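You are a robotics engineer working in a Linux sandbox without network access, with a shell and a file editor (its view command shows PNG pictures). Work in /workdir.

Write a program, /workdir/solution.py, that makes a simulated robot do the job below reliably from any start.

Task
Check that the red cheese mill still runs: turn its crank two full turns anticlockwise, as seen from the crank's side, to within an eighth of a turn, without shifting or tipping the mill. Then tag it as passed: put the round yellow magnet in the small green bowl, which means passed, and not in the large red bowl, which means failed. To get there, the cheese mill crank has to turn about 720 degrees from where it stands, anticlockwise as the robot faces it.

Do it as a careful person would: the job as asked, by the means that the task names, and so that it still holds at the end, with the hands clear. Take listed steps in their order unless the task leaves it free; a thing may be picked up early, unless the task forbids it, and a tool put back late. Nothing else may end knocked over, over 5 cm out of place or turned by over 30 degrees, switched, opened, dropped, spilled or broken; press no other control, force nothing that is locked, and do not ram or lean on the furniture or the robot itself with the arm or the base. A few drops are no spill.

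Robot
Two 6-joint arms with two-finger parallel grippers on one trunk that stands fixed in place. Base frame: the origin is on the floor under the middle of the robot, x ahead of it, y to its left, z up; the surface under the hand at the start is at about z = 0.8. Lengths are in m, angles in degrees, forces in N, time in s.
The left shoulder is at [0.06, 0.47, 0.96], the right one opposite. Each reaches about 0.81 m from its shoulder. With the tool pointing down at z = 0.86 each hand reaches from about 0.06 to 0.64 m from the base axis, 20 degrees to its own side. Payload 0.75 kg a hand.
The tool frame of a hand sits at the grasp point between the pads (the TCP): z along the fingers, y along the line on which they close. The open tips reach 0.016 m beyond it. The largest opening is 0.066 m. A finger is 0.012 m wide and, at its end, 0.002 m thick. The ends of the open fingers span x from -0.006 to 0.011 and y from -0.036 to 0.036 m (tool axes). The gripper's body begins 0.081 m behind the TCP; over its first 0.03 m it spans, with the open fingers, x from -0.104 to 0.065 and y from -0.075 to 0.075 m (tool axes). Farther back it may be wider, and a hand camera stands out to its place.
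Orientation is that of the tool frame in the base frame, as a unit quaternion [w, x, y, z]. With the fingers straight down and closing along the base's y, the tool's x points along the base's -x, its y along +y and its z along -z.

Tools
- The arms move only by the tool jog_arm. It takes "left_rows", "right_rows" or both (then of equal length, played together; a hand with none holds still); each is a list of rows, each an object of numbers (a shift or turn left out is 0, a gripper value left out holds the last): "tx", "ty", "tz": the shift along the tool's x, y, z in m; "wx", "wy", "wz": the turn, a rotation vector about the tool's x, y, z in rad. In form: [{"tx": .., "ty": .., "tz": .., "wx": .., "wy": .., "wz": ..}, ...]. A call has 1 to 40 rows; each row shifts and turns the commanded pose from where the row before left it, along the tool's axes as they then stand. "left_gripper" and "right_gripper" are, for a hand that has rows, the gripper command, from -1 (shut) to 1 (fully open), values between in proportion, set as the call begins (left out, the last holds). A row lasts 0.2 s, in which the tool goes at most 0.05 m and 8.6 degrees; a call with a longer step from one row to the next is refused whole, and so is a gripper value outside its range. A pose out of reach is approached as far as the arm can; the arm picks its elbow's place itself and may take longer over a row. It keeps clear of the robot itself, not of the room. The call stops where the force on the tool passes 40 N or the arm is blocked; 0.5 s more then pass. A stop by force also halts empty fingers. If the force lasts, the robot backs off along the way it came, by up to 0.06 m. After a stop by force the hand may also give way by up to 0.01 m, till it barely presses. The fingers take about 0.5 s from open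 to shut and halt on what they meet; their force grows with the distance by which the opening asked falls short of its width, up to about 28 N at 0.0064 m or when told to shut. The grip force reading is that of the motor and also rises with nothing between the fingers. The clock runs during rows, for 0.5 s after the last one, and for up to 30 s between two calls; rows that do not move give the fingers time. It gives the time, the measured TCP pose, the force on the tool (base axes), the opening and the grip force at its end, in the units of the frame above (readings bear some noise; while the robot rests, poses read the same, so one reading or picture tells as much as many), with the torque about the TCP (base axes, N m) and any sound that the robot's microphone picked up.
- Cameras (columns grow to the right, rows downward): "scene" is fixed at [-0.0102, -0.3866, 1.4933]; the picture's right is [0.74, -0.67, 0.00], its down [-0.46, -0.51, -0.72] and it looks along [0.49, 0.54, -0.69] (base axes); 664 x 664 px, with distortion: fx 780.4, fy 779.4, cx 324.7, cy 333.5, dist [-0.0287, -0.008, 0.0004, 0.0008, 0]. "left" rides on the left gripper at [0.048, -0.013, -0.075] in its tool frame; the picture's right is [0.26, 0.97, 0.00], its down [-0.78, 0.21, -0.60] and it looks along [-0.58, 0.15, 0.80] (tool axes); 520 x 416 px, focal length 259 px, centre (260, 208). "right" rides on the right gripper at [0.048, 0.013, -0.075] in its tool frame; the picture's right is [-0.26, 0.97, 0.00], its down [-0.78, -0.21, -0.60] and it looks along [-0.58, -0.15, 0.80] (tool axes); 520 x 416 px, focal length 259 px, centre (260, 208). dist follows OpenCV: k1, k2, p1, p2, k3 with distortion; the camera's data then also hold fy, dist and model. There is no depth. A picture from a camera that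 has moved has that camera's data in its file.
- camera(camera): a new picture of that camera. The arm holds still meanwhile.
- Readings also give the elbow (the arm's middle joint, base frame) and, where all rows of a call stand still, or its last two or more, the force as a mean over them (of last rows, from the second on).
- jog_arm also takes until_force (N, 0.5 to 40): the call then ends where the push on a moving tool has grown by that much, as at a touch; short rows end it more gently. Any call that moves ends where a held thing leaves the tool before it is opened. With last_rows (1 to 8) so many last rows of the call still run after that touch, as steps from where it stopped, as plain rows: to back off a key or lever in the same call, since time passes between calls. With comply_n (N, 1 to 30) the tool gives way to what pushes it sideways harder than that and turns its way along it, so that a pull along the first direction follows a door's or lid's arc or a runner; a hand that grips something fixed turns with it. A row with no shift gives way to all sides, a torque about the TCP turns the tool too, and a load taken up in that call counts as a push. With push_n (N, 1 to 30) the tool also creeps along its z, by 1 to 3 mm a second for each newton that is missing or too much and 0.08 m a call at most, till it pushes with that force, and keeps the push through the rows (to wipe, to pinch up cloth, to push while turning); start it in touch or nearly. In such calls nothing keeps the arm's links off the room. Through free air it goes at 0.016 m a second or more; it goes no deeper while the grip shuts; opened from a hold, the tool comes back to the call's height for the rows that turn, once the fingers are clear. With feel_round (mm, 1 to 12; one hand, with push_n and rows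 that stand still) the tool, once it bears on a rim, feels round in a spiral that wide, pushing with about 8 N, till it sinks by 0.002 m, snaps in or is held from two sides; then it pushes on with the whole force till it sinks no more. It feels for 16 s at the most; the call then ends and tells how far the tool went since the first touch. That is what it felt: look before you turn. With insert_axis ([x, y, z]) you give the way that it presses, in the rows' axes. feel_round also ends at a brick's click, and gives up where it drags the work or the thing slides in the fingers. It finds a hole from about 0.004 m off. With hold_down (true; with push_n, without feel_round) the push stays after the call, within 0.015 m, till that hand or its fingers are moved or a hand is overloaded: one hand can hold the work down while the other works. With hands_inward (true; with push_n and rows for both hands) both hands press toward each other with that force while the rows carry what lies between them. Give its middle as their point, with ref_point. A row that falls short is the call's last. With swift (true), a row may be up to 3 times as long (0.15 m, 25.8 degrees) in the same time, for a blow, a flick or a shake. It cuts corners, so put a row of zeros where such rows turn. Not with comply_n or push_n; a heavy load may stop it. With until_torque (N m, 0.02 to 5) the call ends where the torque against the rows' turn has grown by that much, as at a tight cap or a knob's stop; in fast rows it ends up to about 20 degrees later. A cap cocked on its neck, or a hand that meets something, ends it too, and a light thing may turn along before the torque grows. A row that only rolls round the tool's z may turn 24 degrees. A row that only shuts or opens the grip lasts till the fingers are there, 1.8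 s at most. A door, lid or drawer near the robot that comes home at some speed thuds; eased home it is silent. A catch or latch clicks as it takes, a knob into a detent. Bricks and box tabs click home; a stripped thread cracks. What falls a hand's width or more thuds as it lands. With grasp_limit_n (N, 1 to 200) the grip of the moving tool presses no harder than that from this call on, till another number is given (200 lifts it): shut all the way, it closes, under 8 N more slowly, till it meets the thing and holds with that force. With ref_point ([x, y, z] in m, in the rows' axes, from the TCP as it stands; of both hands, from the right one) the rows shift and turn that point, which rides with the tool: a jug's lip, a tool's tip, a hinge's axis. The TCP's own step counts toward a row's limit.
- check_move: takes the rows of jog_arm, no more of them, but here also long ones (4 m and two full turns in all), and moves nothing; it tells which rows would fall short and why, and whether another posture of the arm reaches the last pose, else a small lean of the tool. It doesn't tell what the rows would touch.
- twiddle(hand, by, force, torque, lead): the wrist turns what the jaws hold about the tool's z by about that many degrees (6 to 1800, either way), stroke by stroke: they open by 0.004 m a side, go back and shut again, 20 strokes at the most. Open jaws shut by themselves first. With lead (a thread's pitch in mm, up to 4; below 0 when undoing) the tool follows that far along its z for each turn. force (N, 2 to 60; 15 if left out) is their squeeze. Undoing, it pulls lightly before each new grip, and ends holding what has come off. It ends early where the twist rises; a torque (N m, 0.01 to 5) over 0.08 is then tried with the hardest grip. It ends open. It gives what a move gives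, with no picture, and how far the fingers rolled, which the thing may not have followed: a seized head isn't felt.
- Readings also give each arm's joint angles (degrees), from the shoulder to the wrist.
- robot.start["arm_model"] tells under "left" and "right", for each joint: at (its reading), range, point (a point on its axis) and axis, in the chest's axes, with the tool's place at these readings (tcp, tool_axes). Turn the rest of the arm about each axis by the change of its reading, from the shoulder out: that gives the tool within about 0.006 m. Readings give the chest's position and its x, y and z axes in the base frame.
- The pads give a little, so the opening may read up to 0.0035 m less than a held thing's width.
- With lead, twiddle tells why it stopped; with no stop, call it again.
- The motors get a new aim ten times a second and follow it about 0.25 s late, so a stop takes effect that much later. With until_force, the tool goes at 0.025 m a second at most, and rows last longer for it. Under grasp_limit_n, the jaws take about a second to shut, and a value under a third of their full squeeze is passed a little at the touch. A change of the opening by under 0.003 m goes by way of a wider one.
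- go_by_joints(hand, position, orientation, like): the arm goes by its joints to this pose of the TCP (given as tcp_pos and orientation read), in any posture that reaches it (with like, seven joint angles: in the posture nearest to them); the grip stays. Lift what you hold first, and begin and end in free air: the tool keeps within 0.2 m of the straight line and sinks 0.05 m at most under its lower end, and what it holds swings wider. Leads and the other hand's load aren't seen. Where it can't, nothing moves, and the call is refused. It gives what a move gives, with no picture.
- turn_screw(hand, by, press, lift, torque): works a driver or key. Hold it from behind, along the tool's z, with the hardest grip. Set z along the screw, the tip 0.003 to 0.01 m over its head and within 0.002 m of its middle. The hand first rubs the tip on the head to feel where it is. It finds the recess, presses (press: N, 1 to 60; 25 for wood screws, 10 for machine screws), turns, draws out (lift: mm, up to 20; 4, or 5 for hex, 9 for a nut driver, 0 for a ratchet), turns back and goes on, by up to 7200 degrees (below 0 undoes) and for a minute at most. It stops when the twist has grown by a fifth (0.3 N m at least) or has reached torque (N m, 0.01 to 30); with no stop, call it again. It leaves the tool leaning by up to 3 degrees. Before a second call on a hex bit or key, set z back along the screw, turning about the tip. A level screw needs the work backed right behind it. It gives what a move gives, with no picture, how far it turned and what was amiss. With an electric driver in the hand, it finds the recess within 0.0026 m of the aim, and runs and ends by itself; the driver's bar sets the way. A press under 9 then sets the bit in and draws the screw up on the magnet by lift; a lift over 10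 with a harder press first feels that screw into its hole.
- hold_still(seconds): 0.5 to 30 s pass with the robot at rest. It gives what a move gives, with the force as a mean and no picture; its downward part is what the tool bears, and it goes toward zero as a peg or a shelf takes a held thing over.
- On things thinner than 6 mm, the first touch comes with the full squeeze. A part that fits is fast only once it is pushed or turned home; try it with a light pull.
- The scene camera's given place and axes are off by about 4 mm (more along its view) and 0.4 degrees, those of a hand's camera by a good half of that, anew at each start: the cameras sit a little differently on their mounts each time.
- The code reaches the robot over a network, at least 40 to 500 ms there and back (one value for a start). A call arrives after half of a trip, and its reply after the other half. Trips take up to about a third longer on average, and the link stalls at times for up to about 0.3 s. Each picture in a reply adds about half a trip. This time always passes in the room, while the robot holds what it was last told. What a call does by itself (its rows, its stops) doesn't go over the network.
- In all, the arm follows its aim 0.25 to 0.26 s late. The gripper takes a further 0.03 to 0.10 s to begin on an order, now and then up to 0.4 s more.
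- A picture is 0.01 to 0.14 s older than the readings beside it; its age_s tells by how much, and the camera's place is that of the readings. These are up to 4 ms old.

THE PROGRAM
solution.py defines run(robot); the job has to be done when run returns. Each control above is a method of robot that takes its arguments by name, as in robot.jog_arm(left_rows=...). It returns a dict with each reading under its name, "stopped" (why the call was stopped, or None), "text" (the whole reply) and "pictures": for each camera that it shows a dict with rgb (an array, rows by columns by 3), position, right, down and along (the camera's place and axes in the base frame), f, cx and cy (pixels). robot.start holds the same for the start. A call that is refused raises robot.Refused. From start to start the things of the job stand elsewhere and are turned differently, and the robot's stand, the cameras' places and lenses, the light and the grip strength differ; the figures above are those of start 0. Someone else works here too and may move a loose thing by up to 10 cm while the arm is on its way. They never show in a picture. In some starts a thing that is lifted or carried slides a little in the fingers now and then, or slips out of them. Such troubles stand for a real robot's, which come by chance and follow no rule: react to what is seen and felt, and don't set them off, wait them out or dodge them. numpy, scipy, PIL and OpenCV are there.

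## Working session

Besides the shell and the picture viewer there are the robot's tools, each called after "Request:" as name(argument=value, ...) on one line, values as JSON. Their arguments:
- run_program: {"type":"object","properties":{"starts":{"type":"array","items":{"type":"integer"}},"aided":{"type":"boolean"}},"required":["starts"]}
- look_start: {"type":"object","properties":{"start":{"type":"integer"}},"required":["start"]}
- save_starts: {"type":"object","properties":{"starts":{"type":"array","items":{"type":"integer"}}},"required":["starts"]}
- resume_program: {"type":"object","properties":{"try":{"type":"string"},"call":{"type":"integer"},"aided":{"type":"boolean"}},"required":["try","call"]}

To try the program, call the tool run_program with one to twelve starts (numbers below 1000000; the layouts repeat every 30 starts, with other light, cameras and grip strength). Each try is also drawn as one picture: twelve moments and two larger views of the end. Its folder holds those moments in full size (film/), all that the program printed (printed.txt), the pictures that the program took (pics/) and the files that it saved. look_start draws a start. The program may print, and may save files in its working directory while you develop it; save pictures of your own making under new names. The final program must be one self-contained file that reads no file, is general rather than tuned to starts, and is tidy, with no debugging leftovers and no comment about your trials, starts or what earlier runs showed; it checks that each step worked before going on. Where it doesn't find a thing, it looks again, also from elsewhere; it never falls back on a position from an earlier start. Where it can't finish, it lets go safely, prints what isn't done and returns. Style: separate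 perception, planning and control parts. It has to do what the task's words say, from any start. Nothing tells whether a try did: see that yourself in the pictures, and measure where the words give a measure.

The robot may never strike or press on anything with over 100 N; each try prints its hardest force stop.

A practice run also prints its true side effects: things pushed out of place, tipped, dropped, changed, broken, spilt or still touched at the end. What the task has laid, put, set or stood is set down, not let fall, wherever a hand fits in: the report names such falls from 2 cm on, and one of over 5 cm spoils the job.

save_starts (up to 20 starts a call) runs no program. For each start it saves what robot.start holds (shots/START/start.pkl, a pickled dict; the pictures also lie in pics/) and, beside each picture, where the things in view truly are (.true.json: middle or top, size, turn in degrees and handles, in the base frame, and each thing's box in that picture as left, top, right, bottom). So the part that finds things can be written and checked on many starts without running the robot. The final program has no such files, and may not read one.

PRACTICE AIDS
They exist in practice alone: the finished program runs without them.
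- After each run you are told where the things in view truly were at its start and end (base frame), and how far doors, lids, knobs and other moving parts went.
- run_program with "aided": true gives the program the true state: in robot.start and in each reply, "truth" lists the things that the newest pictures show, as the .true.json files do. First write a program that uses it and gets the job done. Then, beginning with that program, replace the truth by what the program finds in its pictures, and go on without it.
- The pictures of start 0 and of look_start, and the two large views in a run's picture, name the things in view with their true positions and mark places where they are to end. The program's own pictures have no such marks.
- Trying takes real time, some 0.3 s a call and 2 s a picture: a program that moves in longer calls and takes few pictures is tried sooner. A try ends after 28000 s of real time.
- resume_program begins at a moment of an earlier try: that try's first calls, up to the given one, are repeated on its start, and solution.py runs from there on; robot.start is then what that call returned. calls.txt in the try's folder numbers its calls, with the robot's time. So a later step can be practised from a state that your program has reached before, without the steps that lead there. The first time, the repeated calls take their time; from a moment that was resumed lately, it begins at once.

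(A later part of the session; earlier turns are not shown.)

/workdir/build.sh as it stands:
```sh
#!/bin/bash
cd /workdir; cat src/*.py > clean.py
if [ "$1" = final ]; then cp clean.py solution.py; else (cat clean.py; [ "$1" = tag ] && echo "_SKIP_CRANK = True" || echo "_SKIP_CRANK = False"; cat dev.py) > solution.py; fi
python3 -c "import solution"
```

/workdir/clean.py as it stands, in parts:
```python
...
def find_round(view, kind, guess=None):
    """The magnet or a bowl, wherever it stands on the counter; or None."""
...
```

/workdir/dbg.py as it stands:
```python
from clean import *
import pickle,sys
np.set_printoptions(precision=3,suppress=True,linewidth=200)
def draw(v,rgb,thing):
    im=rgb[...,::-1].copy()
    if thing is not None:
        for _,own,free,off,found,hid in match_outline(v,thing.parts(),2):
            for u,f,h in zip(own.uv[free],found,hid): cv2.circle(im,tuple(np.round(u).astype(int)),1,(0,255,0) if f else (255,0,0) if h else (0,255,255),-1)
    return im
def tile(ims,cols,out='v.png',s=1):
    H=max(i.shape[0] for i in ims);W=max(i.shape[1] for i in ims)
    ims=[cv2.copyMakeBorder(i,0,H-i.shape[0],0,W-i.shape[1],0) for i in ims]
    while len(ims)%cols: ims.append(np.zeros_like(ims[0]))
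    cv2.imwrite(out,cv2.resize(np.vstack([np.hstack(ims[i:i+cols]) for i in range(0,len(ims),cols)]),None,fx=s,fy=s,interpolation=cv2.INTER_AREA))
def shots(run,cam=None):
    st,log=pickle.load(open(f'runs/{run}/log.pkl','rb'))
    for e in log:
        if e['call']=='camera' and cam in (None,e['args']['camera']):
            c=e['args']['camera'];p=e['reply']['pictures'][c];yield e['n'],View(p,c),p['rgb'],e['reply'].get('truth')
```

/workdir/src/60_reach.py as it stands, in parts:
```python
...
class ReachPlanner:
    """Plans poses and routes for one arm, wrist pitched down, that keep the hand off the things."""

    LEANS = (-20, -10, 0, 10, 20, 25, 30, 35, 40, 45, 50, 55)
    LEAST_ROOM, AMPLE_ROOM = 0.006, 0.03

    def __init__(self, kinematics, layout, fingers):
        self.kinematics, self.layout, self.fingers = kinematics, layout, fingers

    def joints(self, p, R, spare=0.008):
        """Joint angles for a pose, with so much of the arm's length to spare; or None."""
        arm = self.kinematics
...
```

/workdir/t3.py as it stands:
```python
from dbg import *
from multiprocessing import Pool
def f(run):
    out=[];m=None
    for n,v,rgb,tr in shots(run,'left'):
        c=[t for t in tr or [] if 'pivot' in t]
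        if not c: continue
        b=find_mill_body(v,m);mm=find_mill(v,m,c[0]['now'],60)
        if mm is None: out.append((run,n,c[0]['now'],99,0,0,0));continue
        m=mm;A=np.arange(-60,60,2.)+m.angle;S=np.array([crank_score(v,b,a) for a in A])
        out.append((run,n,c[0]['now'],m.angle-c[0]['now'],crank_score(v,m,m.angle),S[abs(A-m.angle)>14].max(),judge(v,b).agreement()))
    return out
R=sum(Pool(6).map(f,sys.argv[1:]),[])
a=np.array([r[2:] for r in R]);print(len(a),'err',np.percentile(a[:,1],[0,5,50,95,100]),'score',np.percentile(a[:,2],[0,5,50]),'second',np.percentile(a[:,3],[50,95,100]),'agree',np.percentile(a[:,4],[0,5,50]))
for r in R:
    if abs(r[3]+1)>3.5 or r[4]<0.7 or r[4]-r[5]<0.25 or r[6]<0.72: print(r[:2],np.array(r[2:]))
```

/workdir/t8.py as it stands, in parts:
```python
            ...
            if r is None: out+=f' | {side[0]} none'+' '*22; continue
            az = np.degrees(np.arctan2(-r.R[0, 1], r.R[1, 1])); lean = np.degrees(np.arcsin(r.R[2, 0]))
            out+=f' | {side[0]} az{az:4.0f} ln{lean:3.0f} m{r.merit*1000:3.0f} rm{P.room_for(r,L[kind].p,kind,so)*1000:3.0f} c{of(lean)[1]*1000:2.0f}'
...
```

View /workdir/shots/7/pics/000_scene.png

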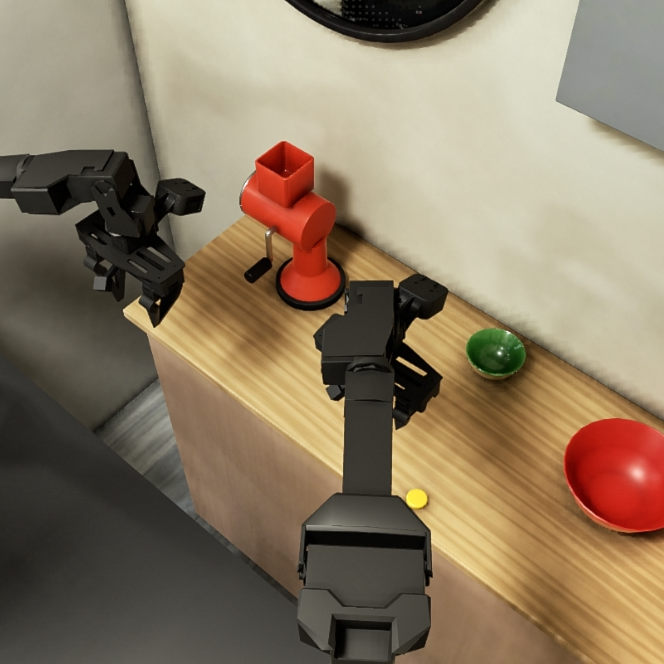

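```bash
cd /workdir; sed -i 's/LEANS = (-20, -10/LEANS = (-30, -25, -20, -10/' src/60_reach.py; sed -i 's/lean = np.degrees(np.arcsin(r.R\[2, 0\]))/lean = -np.degrees(np.arcsin(r.R[2, 0]))/' t8.py; sed -i 's/crank_score(v,b,a)/crank_score(v,Mill(b.p,b.R,0.),a)/' t3.py; ./build.sh tag; python3 t8.py | cut -c1-72; ls runs
```

```text
 0 | r az  40 ln 10 m 28 rm 33 c 1 | r az-180 ln-10 m 16 rm 30 c 7 2.0s 
 1 | r az  40 ln -0 m 30 rm 43 c 0 | r az  90 ln 10 m 18 rm 30 c 9 1.9s 
 2 | r az  60 ln -0 m 30 rm 60 c 0 | r az-120 ln-10 m 15 rm 46 c 7 1.1s 
 3 | r az  50 ln -0 m 30 rm 34 c 0 | r az-180 ln-30 m  1 rm 22 c13 1.4s 
 4 | r az  80 ln -0 m 27 rm 29 c 0 | r az-180 ln-30 m  3 rm 24 c13 2.1s 
5 only ['cheese mill crank', 'fridge magnet', 'ramekin', 'rotary cheese 
 5 | r az  50 ln 10 m 28 rm 46 c 1 | r az  40 ln 40 m  4 rm 31 c26 0.6s 
 6 | r az  40 ln -0 m 30 rm 54 c 0 | r az-170 ln-10 m 15 rm 35 c 7 1.1s 
 7 | r az  30 ln -0 m 30 rm 92 c 0 | r az-180 ln-30 m  1 rm 22 c13 1.2s 
 8 | r az  30 ln 10 m 28 rm 31 c 1 | r az-180 ln-30 m  1 rm 22 c13 1.5s 
 9 | r az  30 ln -0 m 30 rm 31 c 0 | r az  50 ln -0 m 22 rm 31 c 7 2.2s 
10 | r az  30 ln -0 m 30 rm 58 c 0 | r az 170 ln-30 m  9 rm 30 c13 1.8s 
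11 | r az  60 ln -0 m 30 rm 58 c 0 | r az  10 ln 55 m-13 rm 29 c35 1.3s 
12 | r az  30 ln 35 m 11 rm 20 c 5 | r az  60 ln -0 m 23 rm 57 c 7 1.2s 
13 | r az  50 ln -0 m 30 rm 61 c 0 | r az  40 ln 10 m 21 rm 35 c 9 1.2s 
14 | r az  40 ln -0 m 30 rm 54 c 0 | r az -10 ln 50 m-15 rm 22 c32 1.2s 
15 | r az  80 ln-10 m 27 rm 30 c 1 | r az -90 ln-10 m 16 rm 38 c 7 1.4s 
16 only ['cheese mill crank', 'fridge magnet', 'ramekin', 'rotary cheese
16 | r az  60 ln -0 m 28 rm 31 c 0 | r az  60 ln -0 m 22 rm 43 c 7 1.3s 
17 | r az  30 ln 10 m 27 rm 30 c 1 | r az  30 ln 50 m -6 rm 29 c32 0.7s 
18 | r az  40 ln -0 m 30 rm 45 c 0 | r az  50 ln -0 m 22 rm 31 c 7 1.6s 
19 | r az  40 ln -0 m 30 rm 51 c 0 | r az  40 ln 40 m  4 rm 36 c26 0.9s 
20 only ['cheese mill crank', 'fridge magnet', 'ramekin', 'rotary cheese
20 | r az  30 ln -0 m 30 rm 84 c 0 | r az  40 ln 10 m 21 rm 53 c 9 1.6s 
21 | r az  50 ln -0 m 30 rm 36 c 0 | r az  -0 ln 45 m-21 rm 13 c29 1.3s 
22 | r az  40 ln -0 m 30 rm 32 c 0 | r az-170 ln-30 m  9 rm 35 c13 0.9s 
23 | r az -20 ln 10 m 24 rm 32 c 1 | r az  20 ln 10 m 17 rm 28 c 9 1.5s 
24 | r az  70 ln -0 m 30 rm 31 c 0 | r az 110 ln -0 m 20 rm 32 c 7 1.3s 
25 | r az  50 ln -0 m 30 rm 53 c 0 | r az-180 ln-20 m 14 rm 55 c 9 1.1s 
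26 | r az  -0 ln -0 m 28 rm 34 c 0 | r az-180 ln-10 m 16 rm 48 c 7 1.0s 
27 | r az  50 ln -0 m 30 rm 67 c 0 | r az-180 ln-25 m 11 rm 31 c12 1.1s 
28 | r az  50 ln -0 m 30 rm 36 c 0 | r az  40 ln 10 m 21 rm 33 c 9 1.2s 
29 | r az  40 ln -0 m 30 rm 68 c 0 | r az-170 ln-20 m 13 rm 39 c 9 0.8s 
003_start3
004_start3
005_start3
006_start14
006_start16
006_start18
006_start24
006_start3
006_start34
007_start14
007_start29
007_start5
008_start3
009_start3
010_start14
010_start29
010_start3
010_start5
```

Request:
run_program(starts=[1,16,3], aided=true)

```text
start 1: the program ran to its end; ended at 754 s after 353 calls; force stops 0; side effects: none; picture: runs/011_start1/film.png
truly, at the start (base frame, m): cheese mill crank middle [0.482, 0.15, 0.9], turned to -0.0 degrees (shut 0.0, open 360.0); fridge magnet middle [0.403, -0.227, 0.804], turned -14.0 degrees; ramekin middle [0.52, -0.109, 0.821], turned 98.0 degrees; rotary cheese mill middle [0.56, 0.144, 0.923], turned 180.0 degrees; mixing bowl middle [0.54, -0.37, 0.836], turned 90.0 degrees
truly, at the end (base frame, m): cheese mill crank middle [0.482, 0.15, 0.9], turned to -0.0 degrees (shut 0.0, open 360.0); fridge magnet middle [0.477, -0.127, 0.804], turned 41.0 degrees; ramekin middle [0.52, -0.109, 0.821], turned 98.0 degrees; mixing bowl middle [0.54, -0.37, 0.836], turned 90.0 degrees; rotary cheese mill middle [0.56, 0.144, 0.923], turned 180.0 degrees
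truly, parts that move: cheese mill crank turns from 0 (shut) to 360 (open) degrees: -0 at the start, -0 to -0 on the way, -0 at the end; dog walking cupboard door turns from 0 (shut) to 88 (open) degrees: 0 at the start, 0 to 0 on the way, 0 at the end
Not done: the crank is turned, but the magnet is not in the green bowl (the hand does not line up with the magnet).

start 16: the program ran to its end; ended at 80 s after 43 calls; force stops 1, the hardest at 40 N; side effects: none; picture: runs/011_start16/film.png
truly, at the start (base frame, m): cheese mill crank middle [0.482, 0.15, 0.9], turned to -0.0 degrees (shut 0.0, open 360.0); fridge magnet middle [0.5, -0.234, 0.804], turned 115.0 degrees; ramekin middle [0.489, -0.112, 0.821], turned -109.0 degrees; rotary cheese mill middle [0.56, 0.144, 0.923], turned 180.0 degrees
truly, at the end (base frame, m): cheese mill crank middle [0.482, 0.15, 0.9], turned to -0.0 degrees (shut 0.0, open 360.0); fridge magnet middle [0.485, -0.108, 0.808], turned 92.0 degrees; ramekin middle [0.485, -0.108, 0.821], turned -110.0 degrees; rotary cheese mill middle [0.56, 0.144, 0.923], turned 180.0 degrees; mixing bowl middle [0.54, -0.454, 0.836], turned 90.0 degrees
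truly, parts that move: cheese mill crank turns from 0 (shut) to 360 (open) degrees: -0 at the start, -0 to -0 on the way, -0 at the end
Done: the crank has turned 0 degrees and the magnet lies in the green bowl.

start 3: the program ran to its end; ended at 336 s after 187 calls; force stops 7, the hardest at 40 N; side effects: none; picture: runs/011_start3/film.png
truly, at the start (base frame, m): cheese mill crank middle [0.432, 0.15, 0.9], turned to -0.0 degrees (shut 0.0, open 360.0); fridge magnet middle [0.436, -0.083, 0.804], turned -51.0 degrees; ramekin middle [0.607, -0.106, 0.821], turned -18.0 degrees; rotary cheese mill middle [0.51, 0.144, 0.923], turned -180.0 degrees; mixing bowl middle [0.56, -0.28, 0.836], turned 90.0 degrees
truly, at the end (base frame, m): cheese mill crank middle [0.432, 0.15, 0.9], turned to -0.0 degrees (shut 0.0, open 360.0); fridge magnet middle [0.483, 0.003, 0.804], turned -47.0 degrees; ramekin middle [0.607, -0.106, 0.821], turned -18.0 degrees; rotary cheese mill middle [0.51, 0.144, 0.923], turned -180.0 degrees
truly, parts that move: cheese mill crank turns from 0 (shut) to 360 (open) degrees: -0 at the start, -0 to -0 on the way, -0 at the end
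Not done: the crank is turned, but the magnet is not in the green bowl (the right arm was stopped: stopped in row 2 (right hand): the force on the tool passed its limit at 40 N (the readings are from after the stop); the commanded pose is now the measured one).
```

```bash
cd /workdir; head -40 runs/011_start1/notes.txt | cut -c1-260; echo; cat runs/011_start16/notes.txt | cut -c1-260; echo; head -30 runs/011_start3/notes.txt | cut -c1-260
```

```text
#3 t=6 scene GreenBowl,Magnet,MillBody off [0. 0. 0.] w 0.0661 M [ 0.407 -0.229] err [ 4. -2.] G [ 0.524 -0.111] err [ 4. -2.] 
  reach R None az 40 lean -10 merit 29 room 42 cost 5
#5 t=12 right GreenBowl off [0. 0. 0.] w 0.0661 M [ 0.407 -0.229] err [ 4. -2.] G [ 0.524 -0.111] err [ 4. -2.] 
  reach R None az 30 lean -10 merit 29 room 157 cost 5
#7 t=16 right GreenBowl,Magnet,RedBowl off [0. 0. 0.] w 0.0661 M [ 0.407 -0.229] err [ 4. -2.] G [ 0.524 -0.111] err [ 4. -2.] R [ 0.534 -0.375] err [-6. -5.] 
  reach R Magnet az 30 lean 0 merit 30 room 36 cost 0
  reach R GreenBowl az 150 lean 10 merit 17 room 39 cost 9
  no reach Magnet
  reach L GreenBowl az -40 lean -55 merit -8 room 44 cost 30
  #8 grip 0.054 -> 0.0541 [ 0.3532 -0.2624  1.0425] [9.4, 7.9, 3.1]
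  reach R Magnet az 30 lean 0 merit 30 room 36 cost 0
#10 t=25 right GreenBowl,Magnet off [-10.  -2.   7.] w 0.0541 M [ 0.407 -0.229] err [ 4. -2.] G [ 0.524 -0.111] err [ 4. -2.] R [ 0.534 -0.375] err [-6. -5.] | to go tool [11.  3. 82.] dz -82 F [-12.4, -7.2, 0.7] 
#12 t=28 right GreenBowl,Magnet off [-10.  -0.   5.] w 0.0541 M [ 0.407 -0.229] err [ 4. -2.] G [ 0.524 -0.111] err [ 4. -2.] R [ 0.534 -0.375] err [-6. -5.] | to go tool [-0.  3. 31.] dz -31 F [2.6, 0.0, 6.1] 
#14 t=31 right Magnet off [-10.   0.   5.] w 0.0541 M [ 0.407 -0.229] err [ 4. -2.] G [ 0.524 -0.111] err [ 4. -2.] R [ 0.534 -0.375] err [-6. -5.] | to go tool [-1. -1. -1.] dz 1 F [3.2, 0.8, 5.4] 
  #15 grip 0.0 -> 0.0283 [ 0.3979 -0.2267  0.8204] [-4.0, -3.3, 5.7]
  reach R GreenBowl az 150 lean 10 merit 11 room 39 cost 13
  STOP 17 stopped in row 13 (right hand): the held thing left the tool; the commanded pose is now the measured one
  FAILED the right arm was stopped: stopped in row 13 (right hand): the held thing left the tool; the commanded pose is now the measured one
  FAILED the magnet slipped from the fingers
  #19 grip 0.066 -> 0.0659 [ 0.1942 -0.3336  1.1016] [1.7, 1.8, 4.0]
#20 t=46 scene GreenBowl,Magnet,MillBody off [-10.   0.   5.] w 0.0659 M [ 0.481 -0.128] err [ 4. -1.] G [ 0.524 -0.111] err [ 4. -2.] R [ 0.534 -0.375] err [-6. -5.] 
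  reach R Magnet az 20 lean -35 merit -4 room 7 cost 5
  reach R GreenBowl az 150 lean 10 merit 17 room 39 cost 9
  no reach Magnet
  reach L GreenBowl az -50 lean -50 merit -2 room 44 cost 26
  #21 grip 0.054 -> 0.0539 [ 0.1941 -0.3337  1.1014] [1.4, 0.5, -0.6]
  reach R Magnet az 20 lean -35 merit -4 room 7 cost 5
#23 t=57 right GreenBowl,Magnet off [-3.  0. -5.] w 0.0539 M [ 0.481 -0.128] err [ 4. -1.] G [ 0.524 -0.111] err [ 4. -2.] R [ 0.534 -0.375] err [-6. -5.] | to go tool [  4.  -0. 104.] dz -88 F [-6.8, -8.2, 3.2] 
#25 t=62 right  off [-3.  0. -5.] w 0.0539 M [ 0.481 -0.128] err [ 4. -1.] G [ 0.524 -0.111] err [ 4. -2.] R [ 0.534 -0.375] err [-6. -5.] 
#26 t=62 scene GreenBowl,MillBody off [-3.  0. -5.] w 0.0539 M [ 0.481 -0.128] err [ 4. -1.] G [ 0.525 -0.107] err [5. 2.] R [ 0.534 -0.375] err [-6. -5.] 
  reach R None az 40 lean -10 merit 29 room 43 cost 5
#28 t=67 right GreenBowl,Magnet off [-3.  0. -5.] w 0.0539 M [ 0.481 -0.128] err [ 4. -1.] G [ 0.525 -0.107] err [5. 2.] R [ 0.534 -0.375] err [-6. -5.] 
  reach R Magnet az 30 lean -35 merit -2 room 7 cost 5
#30 t=73 right GreenBowl,Magnet off [-8. -0. -2.] w 0.0539 M [ 0.481 -0.128] err [ 4. -1.] G [ 0.525 -0.107] err [5. 2.] R [ 0.534 -0.375] err [-6. -5.] | to go tool [-2.  2. 80.] dz -65 F [12.1, 11.4, -3.9] 
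#32 t=76 right  off [-8. -0. -2.] w 0.0539 M [ 0.481 -0.128] err [ 4. -1.] G [ 0.525 -0.107] err [5. 2.] R [ 0.534 -0.375] err [-6. -5.] 
#33 t=76 scene GreenBowl,MillBody off [-8. -0. -2.] w 0.0539 M [ 0.481 -0.128] err [ 4. -1.] G [ 0.525 -0.106] err [5. 3.] R [ 0.534 -0.375] err [-6. -5.] 
  reach R None az 40 lean -10 merit 29 room 43 cost 5
#35 t=80 right GreenBowl,Magnet off [-8. -0. -2.] w 0.0539 M [ 0.481 -0.128] err [ 4. -1.] G [ 0.525 -0.106] err [5. 3.] R [ 0.534 -0.375] err [-6. -5.] 
  reach R Magnet az 30 lean -30 merit -1 room 6 cost 4
#37 t=86 right GreenBowl,Magnet off [-5.  2. -7.] w 0.0539 M [ 0.481 -0.128] err [ 4. -1.] G [ 0.525 -0.106] err [5. 3.] R [ 0.534 -0.375] err [-6. -5.] | to go tool [-2.  1. 93.] dz -79 F [13.1, 11.4, -3.7] 

#3 t=6 scene GreenBowl,Magnet,MillBody,RedBowl off [0. 0. 0.] w 0.0658 M [ 0.495 -0.235] err [-5. -1.] G [ 0.485 -0.113] err [-4. -1.] R [ 0.534 -0.45 ] err [-6.  4.] 
  reach R Magnet az 60 lean 0 merit 28 room 33 cost 0
  reach R GreenBowl az 50 lean 0 merit 23 room 33 cost 7
  no reach Magnet
  reach L GreenBowl az -50 lean -45 merit 0 room 44 cost 23
  #4 grip 0.054 -> 0.0543 [ 0.1989 -0.334   1.0993] [7.3, 4.4, 3.5]
  reach R Magnet az 60 lean 0 merit 28 room 33 cost 0
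#6 t=17 right Magnet off [ 3.  9. -0.] w 0.0543 M [ 0.495 -0.235] err [-5. -1.] G [ 0.485 -0.113] err [-4. -1.] R [ 0.534 -0.45 ] err [-6.  4.] | to go tool [-10.  -3.  85.] dz -85 F [-17.5, -9.0, -1.0] 
#8 t=21 right GreenBowl,Magnet off [ 4.  6. -3.] w 0.0543 M [ 0.495 -0.235] err [-5. -1.] G [ 0.485 -0.113] err [-4. -1.] R [ 0.534 -0.45 ] err [-6.  4.] | to go tool [ 1. -4. 29.] dz -29 F [0.3, -0.6, 5.4] 
#10 t=23 right Magnet off [ 6.  5. -4.] w 0.0547 M [ 0.495 -0.235] err [-5. -1.] G [ 0.485 -0.113] err [-4. -1.] R [ 0.534 -0.45 ] err [-6.  4.] | to go tool [ 1. -1.  5.] dz -5 F [6.3, 4.1, 17.4] 
#12 t=24 right Magnet off [ 6.  5. -4.] w 0.0556 M [ 0.495 -0.235] err [-5. -1.] G [ 0.485 -0.113] err [-4. -1.] R [ 0.534 -0.45 ] err [-6.  4.] | to go tool [ 1. -1.  4.] dz -4 F [-1.0, 1.3, 23.3] 
#14 t=26 right Magnet off [ 6.  5. -4.] w 0.0554 M [ 0.495 -0.235] err [-5. -1.] G [ 0.485 -0.113] err [-4. -1.] R [ 0.534 -0.45 ] err [-6.  4.] | to go tool [ 1. -1.  5.] dz -5 F [2.7, 3.1, 28.3] 
  STOP 15 stopped in row 1 (right hand): the force on the tool passed its limit at 40 N (the readings are from after the stop); the commanded pose is now the measured one
  FAILED the right arm was stopped: stopped in row 1 (right hand): the force on the tool passed its limit at 40 N (the readings are from after the stop); the commanded pose is now the measured one
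  #17 grip 0.066 -> 0.0655 [ 0.1973 -0.3317  1.1016] [5.2, 9.0, 9.0]
#18 t=34 scene GreenBowl,Magnet,MillBody,RedBowl off [ 6.  5. -4.] w 0.0655 M [ 0.488 -0.231] err [-6. -1.] G [ 0.485 -0.113] err [-4. -1.] R [ 0.534 -0.45 ] err [-6.  4.] 
  reach R Magnet az 60 lean 0 merit 28 room 31 cost 0
  reach R GreenBowl az 50 lean 0 merit 23 room 33 cost 7
  no reach Magnet
  reach L GreenBowl az -50 lean -45 merit 0 room 44 cost 23
  #19 grip 0.054 -> 0.0538 [ 0.197  -0.3325  1.101 ] [1.3, 3.7, -0.5]
  reach R Magnet az 60 lean 0 merit 28 room 31 cost 0
#21 t=43 right Magnet off [3. 9. 1.] w 0.0538 M [ 0.488 -0.231] err [-6. -1.] G [ 0.485 -0.113] err [-4. -1.] R [ 0.534 -0.45 ] err [-6.  4.] | to go tool [-4.  6. 83.] dz -83 F [-19.7, -11.0, -2.6] 
#23 t=46 right GreenBowl,Magnet off [ 4.  7. -4.] w 0.0538 M [ 0.488 -0.231] err [-6. -1.] G [ 0.485 -0.113] err [-4. -1.] R [ 0.534 -0.45 ] err [-6.  4.] | to go tool [ 1.  0. 34.] dz -34 F [2.2, 0.4, 5.4] 
#25 t=49 right Magnet off [ 6.  5. -4.] w 0.0537 M [ 0.488 -0.231] err [-6. -1.] G [ 0.485 -0.113] err [-4. -1.] R [ 0.534 -0.45 ] err [-6.  4.] | to go tool [ 1. -3.  5.] dz -5 F [2.2, 0.1, 18.0] 
#27 t=50 right Magnet off [ 6.  5. -4.] w 0.0552 M [ 0.488 -0.231] err [-6. -1.] G [ 0.485 -0.113] err [-4. -1.] R [ 0.534 -0.45 ] err [-6.  4.] | to go tool [ 1. -2.  5.] dz -5 F [-16.2, -7.3, 19.9] 
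#29 t=51 right Magnet off [ 5.  6. -3.] w 0.0555 M [ 0.488 -0.231] err [-6. -1.] G [ 0.485 -0.113] err [-4. -1.] R [ 0.534 -0.45 ] err [-6.  4.] | to go tool [ 2. -0.  4.] dz -4 F [-26.7, -12.9, 23.5] 
  #30 grip 0.0 -> 0.0284 [ 0.4947 -0.2221  0.8185] [-11.8, -6.3, -0.3]
  reach R GreenBowl az 40 lean -10 merit 17 room 31 cost 13
#33 t=58 right GreenBowl off [-0.  9.  4.] w 0.0284 M [ 0.488 -0.231] err [  12. -111.] G [ 0.485 -0.113] err [-4. -1.] R [ 0.534 -0.45 ] err [-6.  4.] | to go tool [  1.   4. 104.] dz -103 F [-1.6, -1.3, -9.8] 
#35 t=61 right GreenBowl off [-0.  7.  2.] w 0.0284 M [ 0.488 -0.231] err [  12. -121.] G [ 0.485 -0.113] err [-4. -1.] R [ 0.534 -0.45 ] err [-6.  4.] | to go tool [ 3. -4. 74.] dz -73 F [1.1, 1.4, 5.5] 
#37 t=63 right GreenBowl off [0. 7. 2.] w 0.0284 M [ 0.488 -0.231] err [  13. -118.] G [ 0.485 -0.113] err [-4. -1.] R [ 0.534 -0.45 ] err [-6.  4.] | to go tool [-1. -4. 62.] dz -61 F [0.7, 2.1, 5.5] 
  #39 grip 0.038 -> 0.0385 [ 0.4877 -0.1041  0.8308] [-8.9, -7.4, 3.3]
#41 t=73 right GreenBowl,Magnet off [-4. 14.  4.] w 0.0385 M [ 0.484 -0.113] err [-1. -5.] G [ 0.485 -0.113] err [ 0. -5.] R [ 0.534 -0.45 ] err [-6.  4.] | to go tool [  2.   8. 104.] dz -103 F [6.8, 4.2, -5.5] TAGGED
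  #43 grip 0.066 -> 0.0659 [ 0.2046 -0.3352  1.1156] [4.7, 4.8, 1.9]
cpu 12.016243715

#3 t=7 scene GreenBowl,Magnet,MillBody,RedBowl off [0. 0. 0.] w 0.0659 M [ 0.43  -0.081] err [-6.  2.] G [ 0.601 -0.107] err [-6. -1.] R [ 0.555 -0.279] err [-5.  1.] 
  reach R Magnet az 50 lean 0 merit 30 room 31 cost 0
  reach R GreenBowl az -180 lean 30 merit 0 room 21 cost 21
  reach L Magnet az -60 lean -25 merit 26 room 41 cost 4
  no reach GreenBowl
  #4 grip 0.054 -> 0.054 [ 0.1967 -0.3323  1.0993] [7.3, 7.7, 6.9]
  reach R Magnet az 50 lean 0 merit 30 room 31 cost 0
#6 t=18 right Magnet,MillBody off [ 6.  4. -0.] w 0.054 M [ 0.43  -0.081] err [-6.  2.] G [ 0.601 -0.107] err [-6. -1.] R [ 0.555 -0.279] err [-5.  1.] | to go tool [-9. -0. 89.] dz -89 F [-14.0, -15.7, -0.6] 
#8 t=22 right Magnet off [ 6.  4. -2.] w 0.054 M [0.484 0.005] err [1. 2.] G [ 0.601 -0.107] err [-6. -1.] R [ 0.555 -0.279] err [-5.  1.] | to go tool [-103.   13.   29.] dz -29 F [0.3, 1.3, 4.7] 
  reach R Magnet az -90 lean 20 merit 20 room 39 cost 3
#10 t=30 right Magnet off [-3. -2. -0.] w 0.054 M [0.484 0.005] err [1. 2.] G [ 0.601 -0.107] err [-6. -1.] R [ 0.555 -0.279] err [-5.  1.] | to go tool [ -6. -14.  84.] dz -82 F [-23.4, -18.6, -3.3] 
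#12 t=32 right Magnet off [-2. -2. -0.] w 0.054 M [0.484 0.005] err [1. 2.] G [ 0.601 -0.107] err [-6. -1.] R [ 0.555 -0.279] err [-5.  1.] | to go tool [ 6. -1. 78.] dz -71 F [17.4, 15.3, -2.7] 
#14 t=36 right Magnet off [-3. -4. -5.] w 0.054 M [0.484 0.005] err [1. 2.] G [ 0.601 -0.107] err [-6. -1.] R [ 0.555 -0.279] err [-5.  1.] | to go tool [-10.  -2.  41.] dz -42 F [-1.4, -1.5, 4.5] 
#16 t=38 right Magnet off [-2. -4. -4.] w 0.054 M [0.484 0.005] err [1. 2.] G [ 0.601 -0.107] err [-6. -1.] R [ 0.555 -0.279] err [-5.  1.] | to go tool [-2.  1. 30.] dz -29 F [4.4, 4.9, 4.6] 
#18 t=41 right Magnet off [-2. -6. -4.] w 0.0542 M [0.484 0.005] err [1. 2.] G [ 0.601 -0.107] err [-6. -1.] R [ 0.555 -0.279] err [-5.  1.] | to go tool [-5. -0.  6.] dz -7 F [-18.1, -19.3, 6.8] 
#20 t=44 right Magnet off [-2. -5. -4.] w 0.0544 M [0.484 0.005] err [1. 2.] G [ 0.601 -0.107] err [-6. -1.] R [ 0.555 -0.279] err [-5.  1.] | to go tool [-5. -1.  6.] dz -7 F [-22.6, -20.8, 9.0] 
#22 t=46 right Magnet off [-2. -5. -4.] w 0.0543 M [0.484 0.005] err [1. 2.] G [ 0.601 -0.107] err [-6. -1.] R [ 0.555 -0.279] err [-5.  1.] | to go tool [-5. -1.  6.] dz -7 F [-1.2, -1.5, 16.4] 
#24 t=48 right Magnet off [-2. -5. -4.] w 0.0545 M [0.484 0.005] err [1. 2.] G [ 0.601 -0.107] err [-6. -1.] R [ 0.555 -0.279] err [-5.  1.] | to go tool [-5. -1.  6.] dz -7 F [-5.5, -4.4, 19.8] 
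#26 t=50 right Magnet off [-2. -5. -4.] w 0.0548 M [0.484 0.005] err [1. 2.] G [ 0.601 -0.107] err [-6. -1.] R [ 0.555 -0.279] err [-5.  1.] | to go tool [-5. -1.  6.] dz -7 F [-20.0, -17.8, 21.2] 
#28 t=52 right Magnet off [-2. -5. -4.] w 0.0544 M [0.484 0.005] err [1. 2.] G [ 0.601 -0.107] err [-6. -1.] R [ 0.555 -0.279] err [-5.  1.] | to go tool [-5. -1.  6.] dz -7 F [-15.8, -11.5, 23.7] 
#30 t=54 right Magnet off [-2. -5. -4.] w 0.0547 M [0.484 0.005] err [1. 2.] G [ 0.601 -0.107] err [-6. -1.] R [ 0.555 -0.279] err [-5.  1.] | to go tool [-5. -1.  6.] dz -7 F [0.5, 2.9, 29.8] 
  STOP 31 stopped in row 2 (right hand): the force on the tool passed its limit at 40 N (the readings are from after the stop); the commanded pose is now the measured one
  FAILED the right arm was stopped: stopped in row 2 (right hand): the force on the tool passed its limit at 40 N (the readings are from after the stop); the commanded pose is now the measured one
  #33 grip 0.066 -> 0.0659 [ 0.1966 -0.3323  1.0986] [3.6, 8.1, 4.7]
#34 t=65 scene GreenBowl,Magnet,MillBody,RedBowl off [-2. -5. -4.] w 0.0659 M [0.476 0.003] err [-7.  0.] G [ 0.602 -0.1  ] err [-5.  6.] R [ 0.555 -0.276] 
  reach R Magnet az -80 lean 20 merit 20 room 37 cost 3
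  reach R GreenBowl az -180 lean 30 merit 0 room 21 cost 21
  reach L Magnet az 10 lean -25 merit 14 room 22 cost 4
  no reach GreenBowl
  #35 grip 0.054 -> 0.0539 [ 0.1965 -0.3326  1.0984] [5.2, 7.1, 7.2]
```

```bash
cd /workdir; cat > t9.py <<'E'
from dbg import *
run=sys.argv[1];ns=[int(x) for x in sys.argv[2:]];ims=[]
for n,v,rgb,tr in shots(run):
    if n in ns:
        im=rgb
        for k in (Magnet,GreenBowl):
            im=draw(v,im,find_round(v,k))[...,::-1]
        im=im[...,::-1].copy();cv2.putText(im,str(n),(5,20),0,0.7,(255,255,255),2);ims.append(im)
tile(ims,3)
E
python3 t9.py 011_start1 14 23 25 28 30 32; cat runs/011_start1/calls.txt | sed -n 14,20p | cut -c1-200; python3 - <<'E'
import json,glob
print({tuple(t['size']) for f in glob.glob('/workdir/shots/*/pics/*.true.json') for t in json.load(open(f))['things'] if 'magnet' in t['name']})
print({tuple(t['size']) for f in glob.glob('/workdir/shots/*/pics/*.true.json') for t in json.load(open(f))['things'] if 'ramekin' in t['name']})
E
```

```text
14 30.9 s camera
15 32.9 s jog_arm
16 34.5 s jog_arm
17 38.5 s jog_arm
18 43.4 s jog_arm
19 46.0 s jog_arm
20 46.2 s camera
{(0.03, 0.03, 0.009)}
{(0.09, 0.086, 0.041)}
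```

View /workdir/v.png

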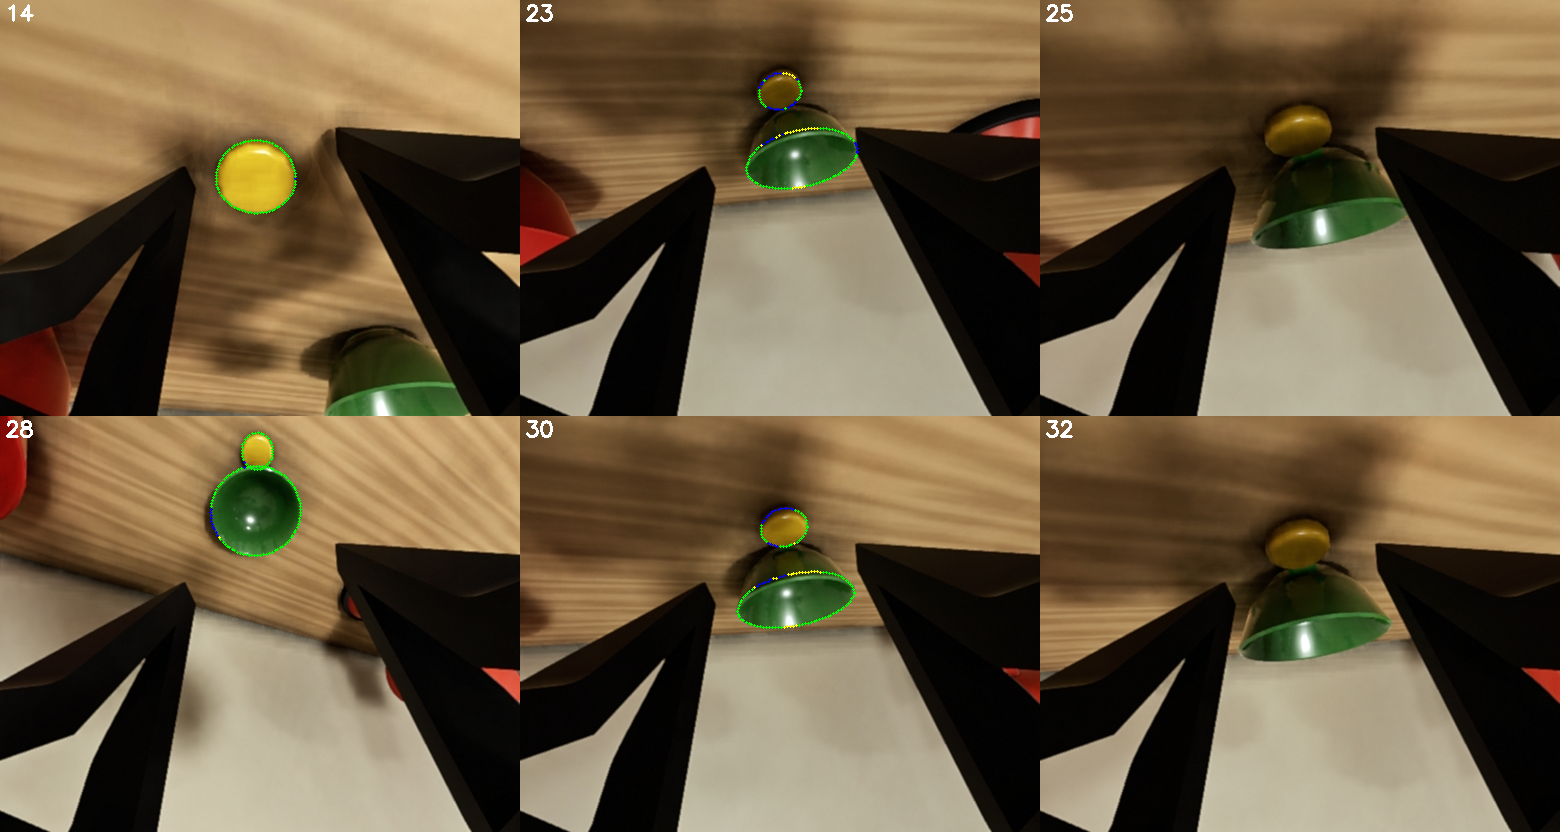

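```bash
cd /workdir; cat t7.py; python3 - <<'E'
from dbg import *
for n,v,rgb,tr in shots('011_start1'):
    if n in (14,25,32):
        rgb=cv2.GaussianBlur(rgb.astype(np.float32),(0,0),0.8)
        x={14:256,25:258,32:258}[n]
        ys={14:range(130,225,8),25:range(95,165,5),32:range(95,165,5)}[n]
        print(n)
        for y in ys:
            r,g,b=rgb[y,x]; print(y,rgb[y,x].round(),'grn %.2f warm %.2f br %.2f yel %.2f'%((2*g-r-b)/(r+g+b+20),(r-g)/(r+g+12),v.brightness[y,x],v.inside['yellow'][y,x]))
E
```

```text
from dbg import *
D=pickle.load(open('tagdata.pkl','rb'))
KK={'fridge magnet':Magnet,'ramekin':GreenBowl,'mixing bowl':RedBowl}
E={};ims={k:[] for k in KK}
for name,cam,pic,tr in D:
    v=View(pic,cam)
    for k,kind in KK.items():
        t=[t for t in tr if t['name']==k];f=find_round(v,kind)
        box=t and 'box' in t[0]
        if f is None:
            E.setdefault((k,cam=='scene','miss' if box else 'none'),[]).append(name)
            if box:
                l,u,r,b=t[0]['box'];c=((l+r)//2,(u+b)//2);h=max(r-l,b-u)*0.8+4
                ims[k].append((0,name,cv2.resize(cv2.getRectSubPix(pic['rgb'][...,::-1].copy(),(int(2*h),int(2*h)),(float(c[0]),float(c[1]))),(160,160))))
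            continue
        e=(f.p-np.r_[t[0]['centre'][:2],0.8])*1000 if t else np.full(3,999.)
        j=judge(v,f);sh=j.support/len(Silhouette(v,f.parts()[0].points).uv)
        E.setdefault((k,cam=='scene','ok'),[]).append(np.r_[e,j.agreement(),sh])
        bad=np.linalg.norm(e)>(15 if cam=='scene' else 40)
        if bad: print('BAD',name,k,e,f.p,j.agreement(),sh)
        uv=Silhouette(v,f.parts()[0].points).uv;c=uv.mean(0);h=np.ptp(uv,axis=0).max()*0.7
        im=cv2.resize(cv2.getRectSubPix(pic['rgb'][...,::-1].copy(),(int(2*h),int(2*h)),(float(c[0]),float(c[1]))),(160,160))
        for _,own,free,off,found,hid in match_outline(v,f.parts(),2):
            for u,ff,hh in zip(own.uv[free],found,hid): cv2.circle(im,tuple(np.round((u-c)*160/int(2*h)+79.5).astype(int)),1,(255,255,255) if ff else (255,0,0) if hh else (0,255,255),-1)
        ims[k].append((2 if bad else 1,name,im))
for k,v in E.items():
    if k[2]=='ok': a=np.array(v);print(k,len(a),'median',np.median(a,0),'p90',np.percentile(abs(a),90,axis=0)[:3],'p10',np.percentile(a,10,axis=0)[3:])
    else: print(k,len(v))
out=[]
for k in KK:
    ok=[i for i in ims[k] if i[0]==1];miss=[i for i in ims[k] if i[0]==0];bad=[i for i in ims[k] if i[0]==2]
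    L=ok[:6]+ok[-12::2]+(bad+miss[::max(1,len(miss)//20)])[:24]
    L+=[(0,'',np.zeros((160,160,3),np.uint8))]*(-len(L)%12)
    for f,n,im in L: cv2.putText(im,'MOB'[f]+n[-16:],(2,12),0,0.4,(255,255,255));out.append(im)
tile(out,12)
14
130 [144. 112.  75.] grn 0.01 warm 0.12 br 0.77 yel 0.00
138 [105.  79.  43.] grn 0.04 warm 0.13 br 0.56 yel 0.00
146 [227. 193.  48.] grn 0.23 warm 0.08 br 1.21 yel 1.00
154 [234. 207.  68.] grn 0.21 warm 0.06 br 1.25 yel 1.00
162 [225. 193.  41.] grn 0.25 warm 0.07 br 1.20 yel 1.00
170 [217. 182.  37.] grn 0.24 warm 0.08 br 1.16 yel 1.00
178 [222. 187.  40.] grn 0.24 warm 0.08 br 1.18 yel 1.00
186 [222. 189.  41.] grn 0.24 warm 0.08 br 1.18 yel 1.00
194 [227. 195.  45.] grn 0.24 warm 0.07 br 1.21 yel 1.00
202 [219. 185.  42.] grn 0.24 warm 0.08 br 1.17 yel 1.00
210 [208. 171.  46.] grn 0.20 warm 0.09 br 1.11 yel 1.00
218 [93. 66. 37.] grn 0.01 warm 0.15 br 0.49 yel 0.00
25
95 [71. 49. 24.] grn 0.01 warm 0.17 br 0.41 yel 0.00
100 [45. 29. 11.] grn 0.02 warm 0.18 br 0.26 yel 0.00
105 [54. 35.  3.] grn 0.11 warm 0.19 br 0.31 yel 0.36
110 [94. 65.  4.] grn 0.17 warm 0.17 br 0.54 yel 1.00
115 [138. 103.  18.] grn 0.18 warm 0.14 br 0.80 yel 1.00
120 [206. 183. 128.] grn 0.06 warm 0.06 br 1.19 yel 0.00
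125 [133.  98.  12.] grn 0.19 warm 0.14 br 0.77 yel 1.00
130 [103.  75.   6.] grn 0.20 warm 0.15 br 0.60 yel 1.00
135 [80. 56.  3.] grn 0.18 warm 0.16 br 0.46 yel 1.00
140 [66. 46.  3.] grn 0.17 warm 0.17 br 0.38 yel 1.00
145 [51. 35.  2.] grn 0.16 warm 0.17 br 0.30 yel 0.63
150 [38. 25.  1.] grn 0.13 warm 0.17 br 0.22 yel 0.09
155 [27. 26.  2.] grn 0.31 warm 0.01 br 0.15 yel 0.00
160 [ 5. 21.  3.] grn 0.72 warm -0.44 br 0.12 yel 0.00
32
95 [46. 29. 11.] grn 0.02 warm 0.19 br 0.25 yel 0.00
100 [20.  9.  2.] grn -0.07 warm 0.26 br 0.11 yel 0.00
105 [55. 35.  4.] grn 0.10 warm 0.19 br 0.30 yel 0.27
110 [89. 61.  5.] grn 0.16 warm 0.17 br 0.49 yel 1.00
115 [147. 112.  38.] grn 0.12 warm 0.13 br 0.81 yel 0.58
120 [135.  99.  22.] grn 0.15 warm 0.15 br 0.75 yel 0.92
125 [94. 66.  3.] grn 0.19 warm 0.16 br 0.52 yel 1.00
130 [81. 57.  3.] grn 0.19 warm 0.16 br 0.45 yel 1.00
135 [79. 56.  4.] grn 0.18 warm 0.16 br 0.43 yel 1.00
140 [71. 50.  3.] grn 0.18 warm 0.16 br 0.39 yel 1.00
145 [75. 53.  3.] grn 0.18 warm 0.16 br 0.42 yel 1.00
150 [75. 58.  5.] grn 0.22 warm 0.12 br 0.41 yel 1.00
155 [11. 35.  5.] grn 0.78 warm -0.43 br 0.19 yel 0.00
160 [5. 6. 0.] grn 0.20 warm -0.04 br 0.03 yel 0.00
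```

```bash
cd /workdir; python3 - <<'E'
from dbg import *
ims=[]
for s in range(30):
    im=cv2.imread(f'shots/{s}/pics/000_right.png');cv2.putText(im,str(s),(5,40),0,1.4,(255,255,255),3);ims.append(im)
tile(ims,6,s=0.5)
E
```

```text
(no output)
```

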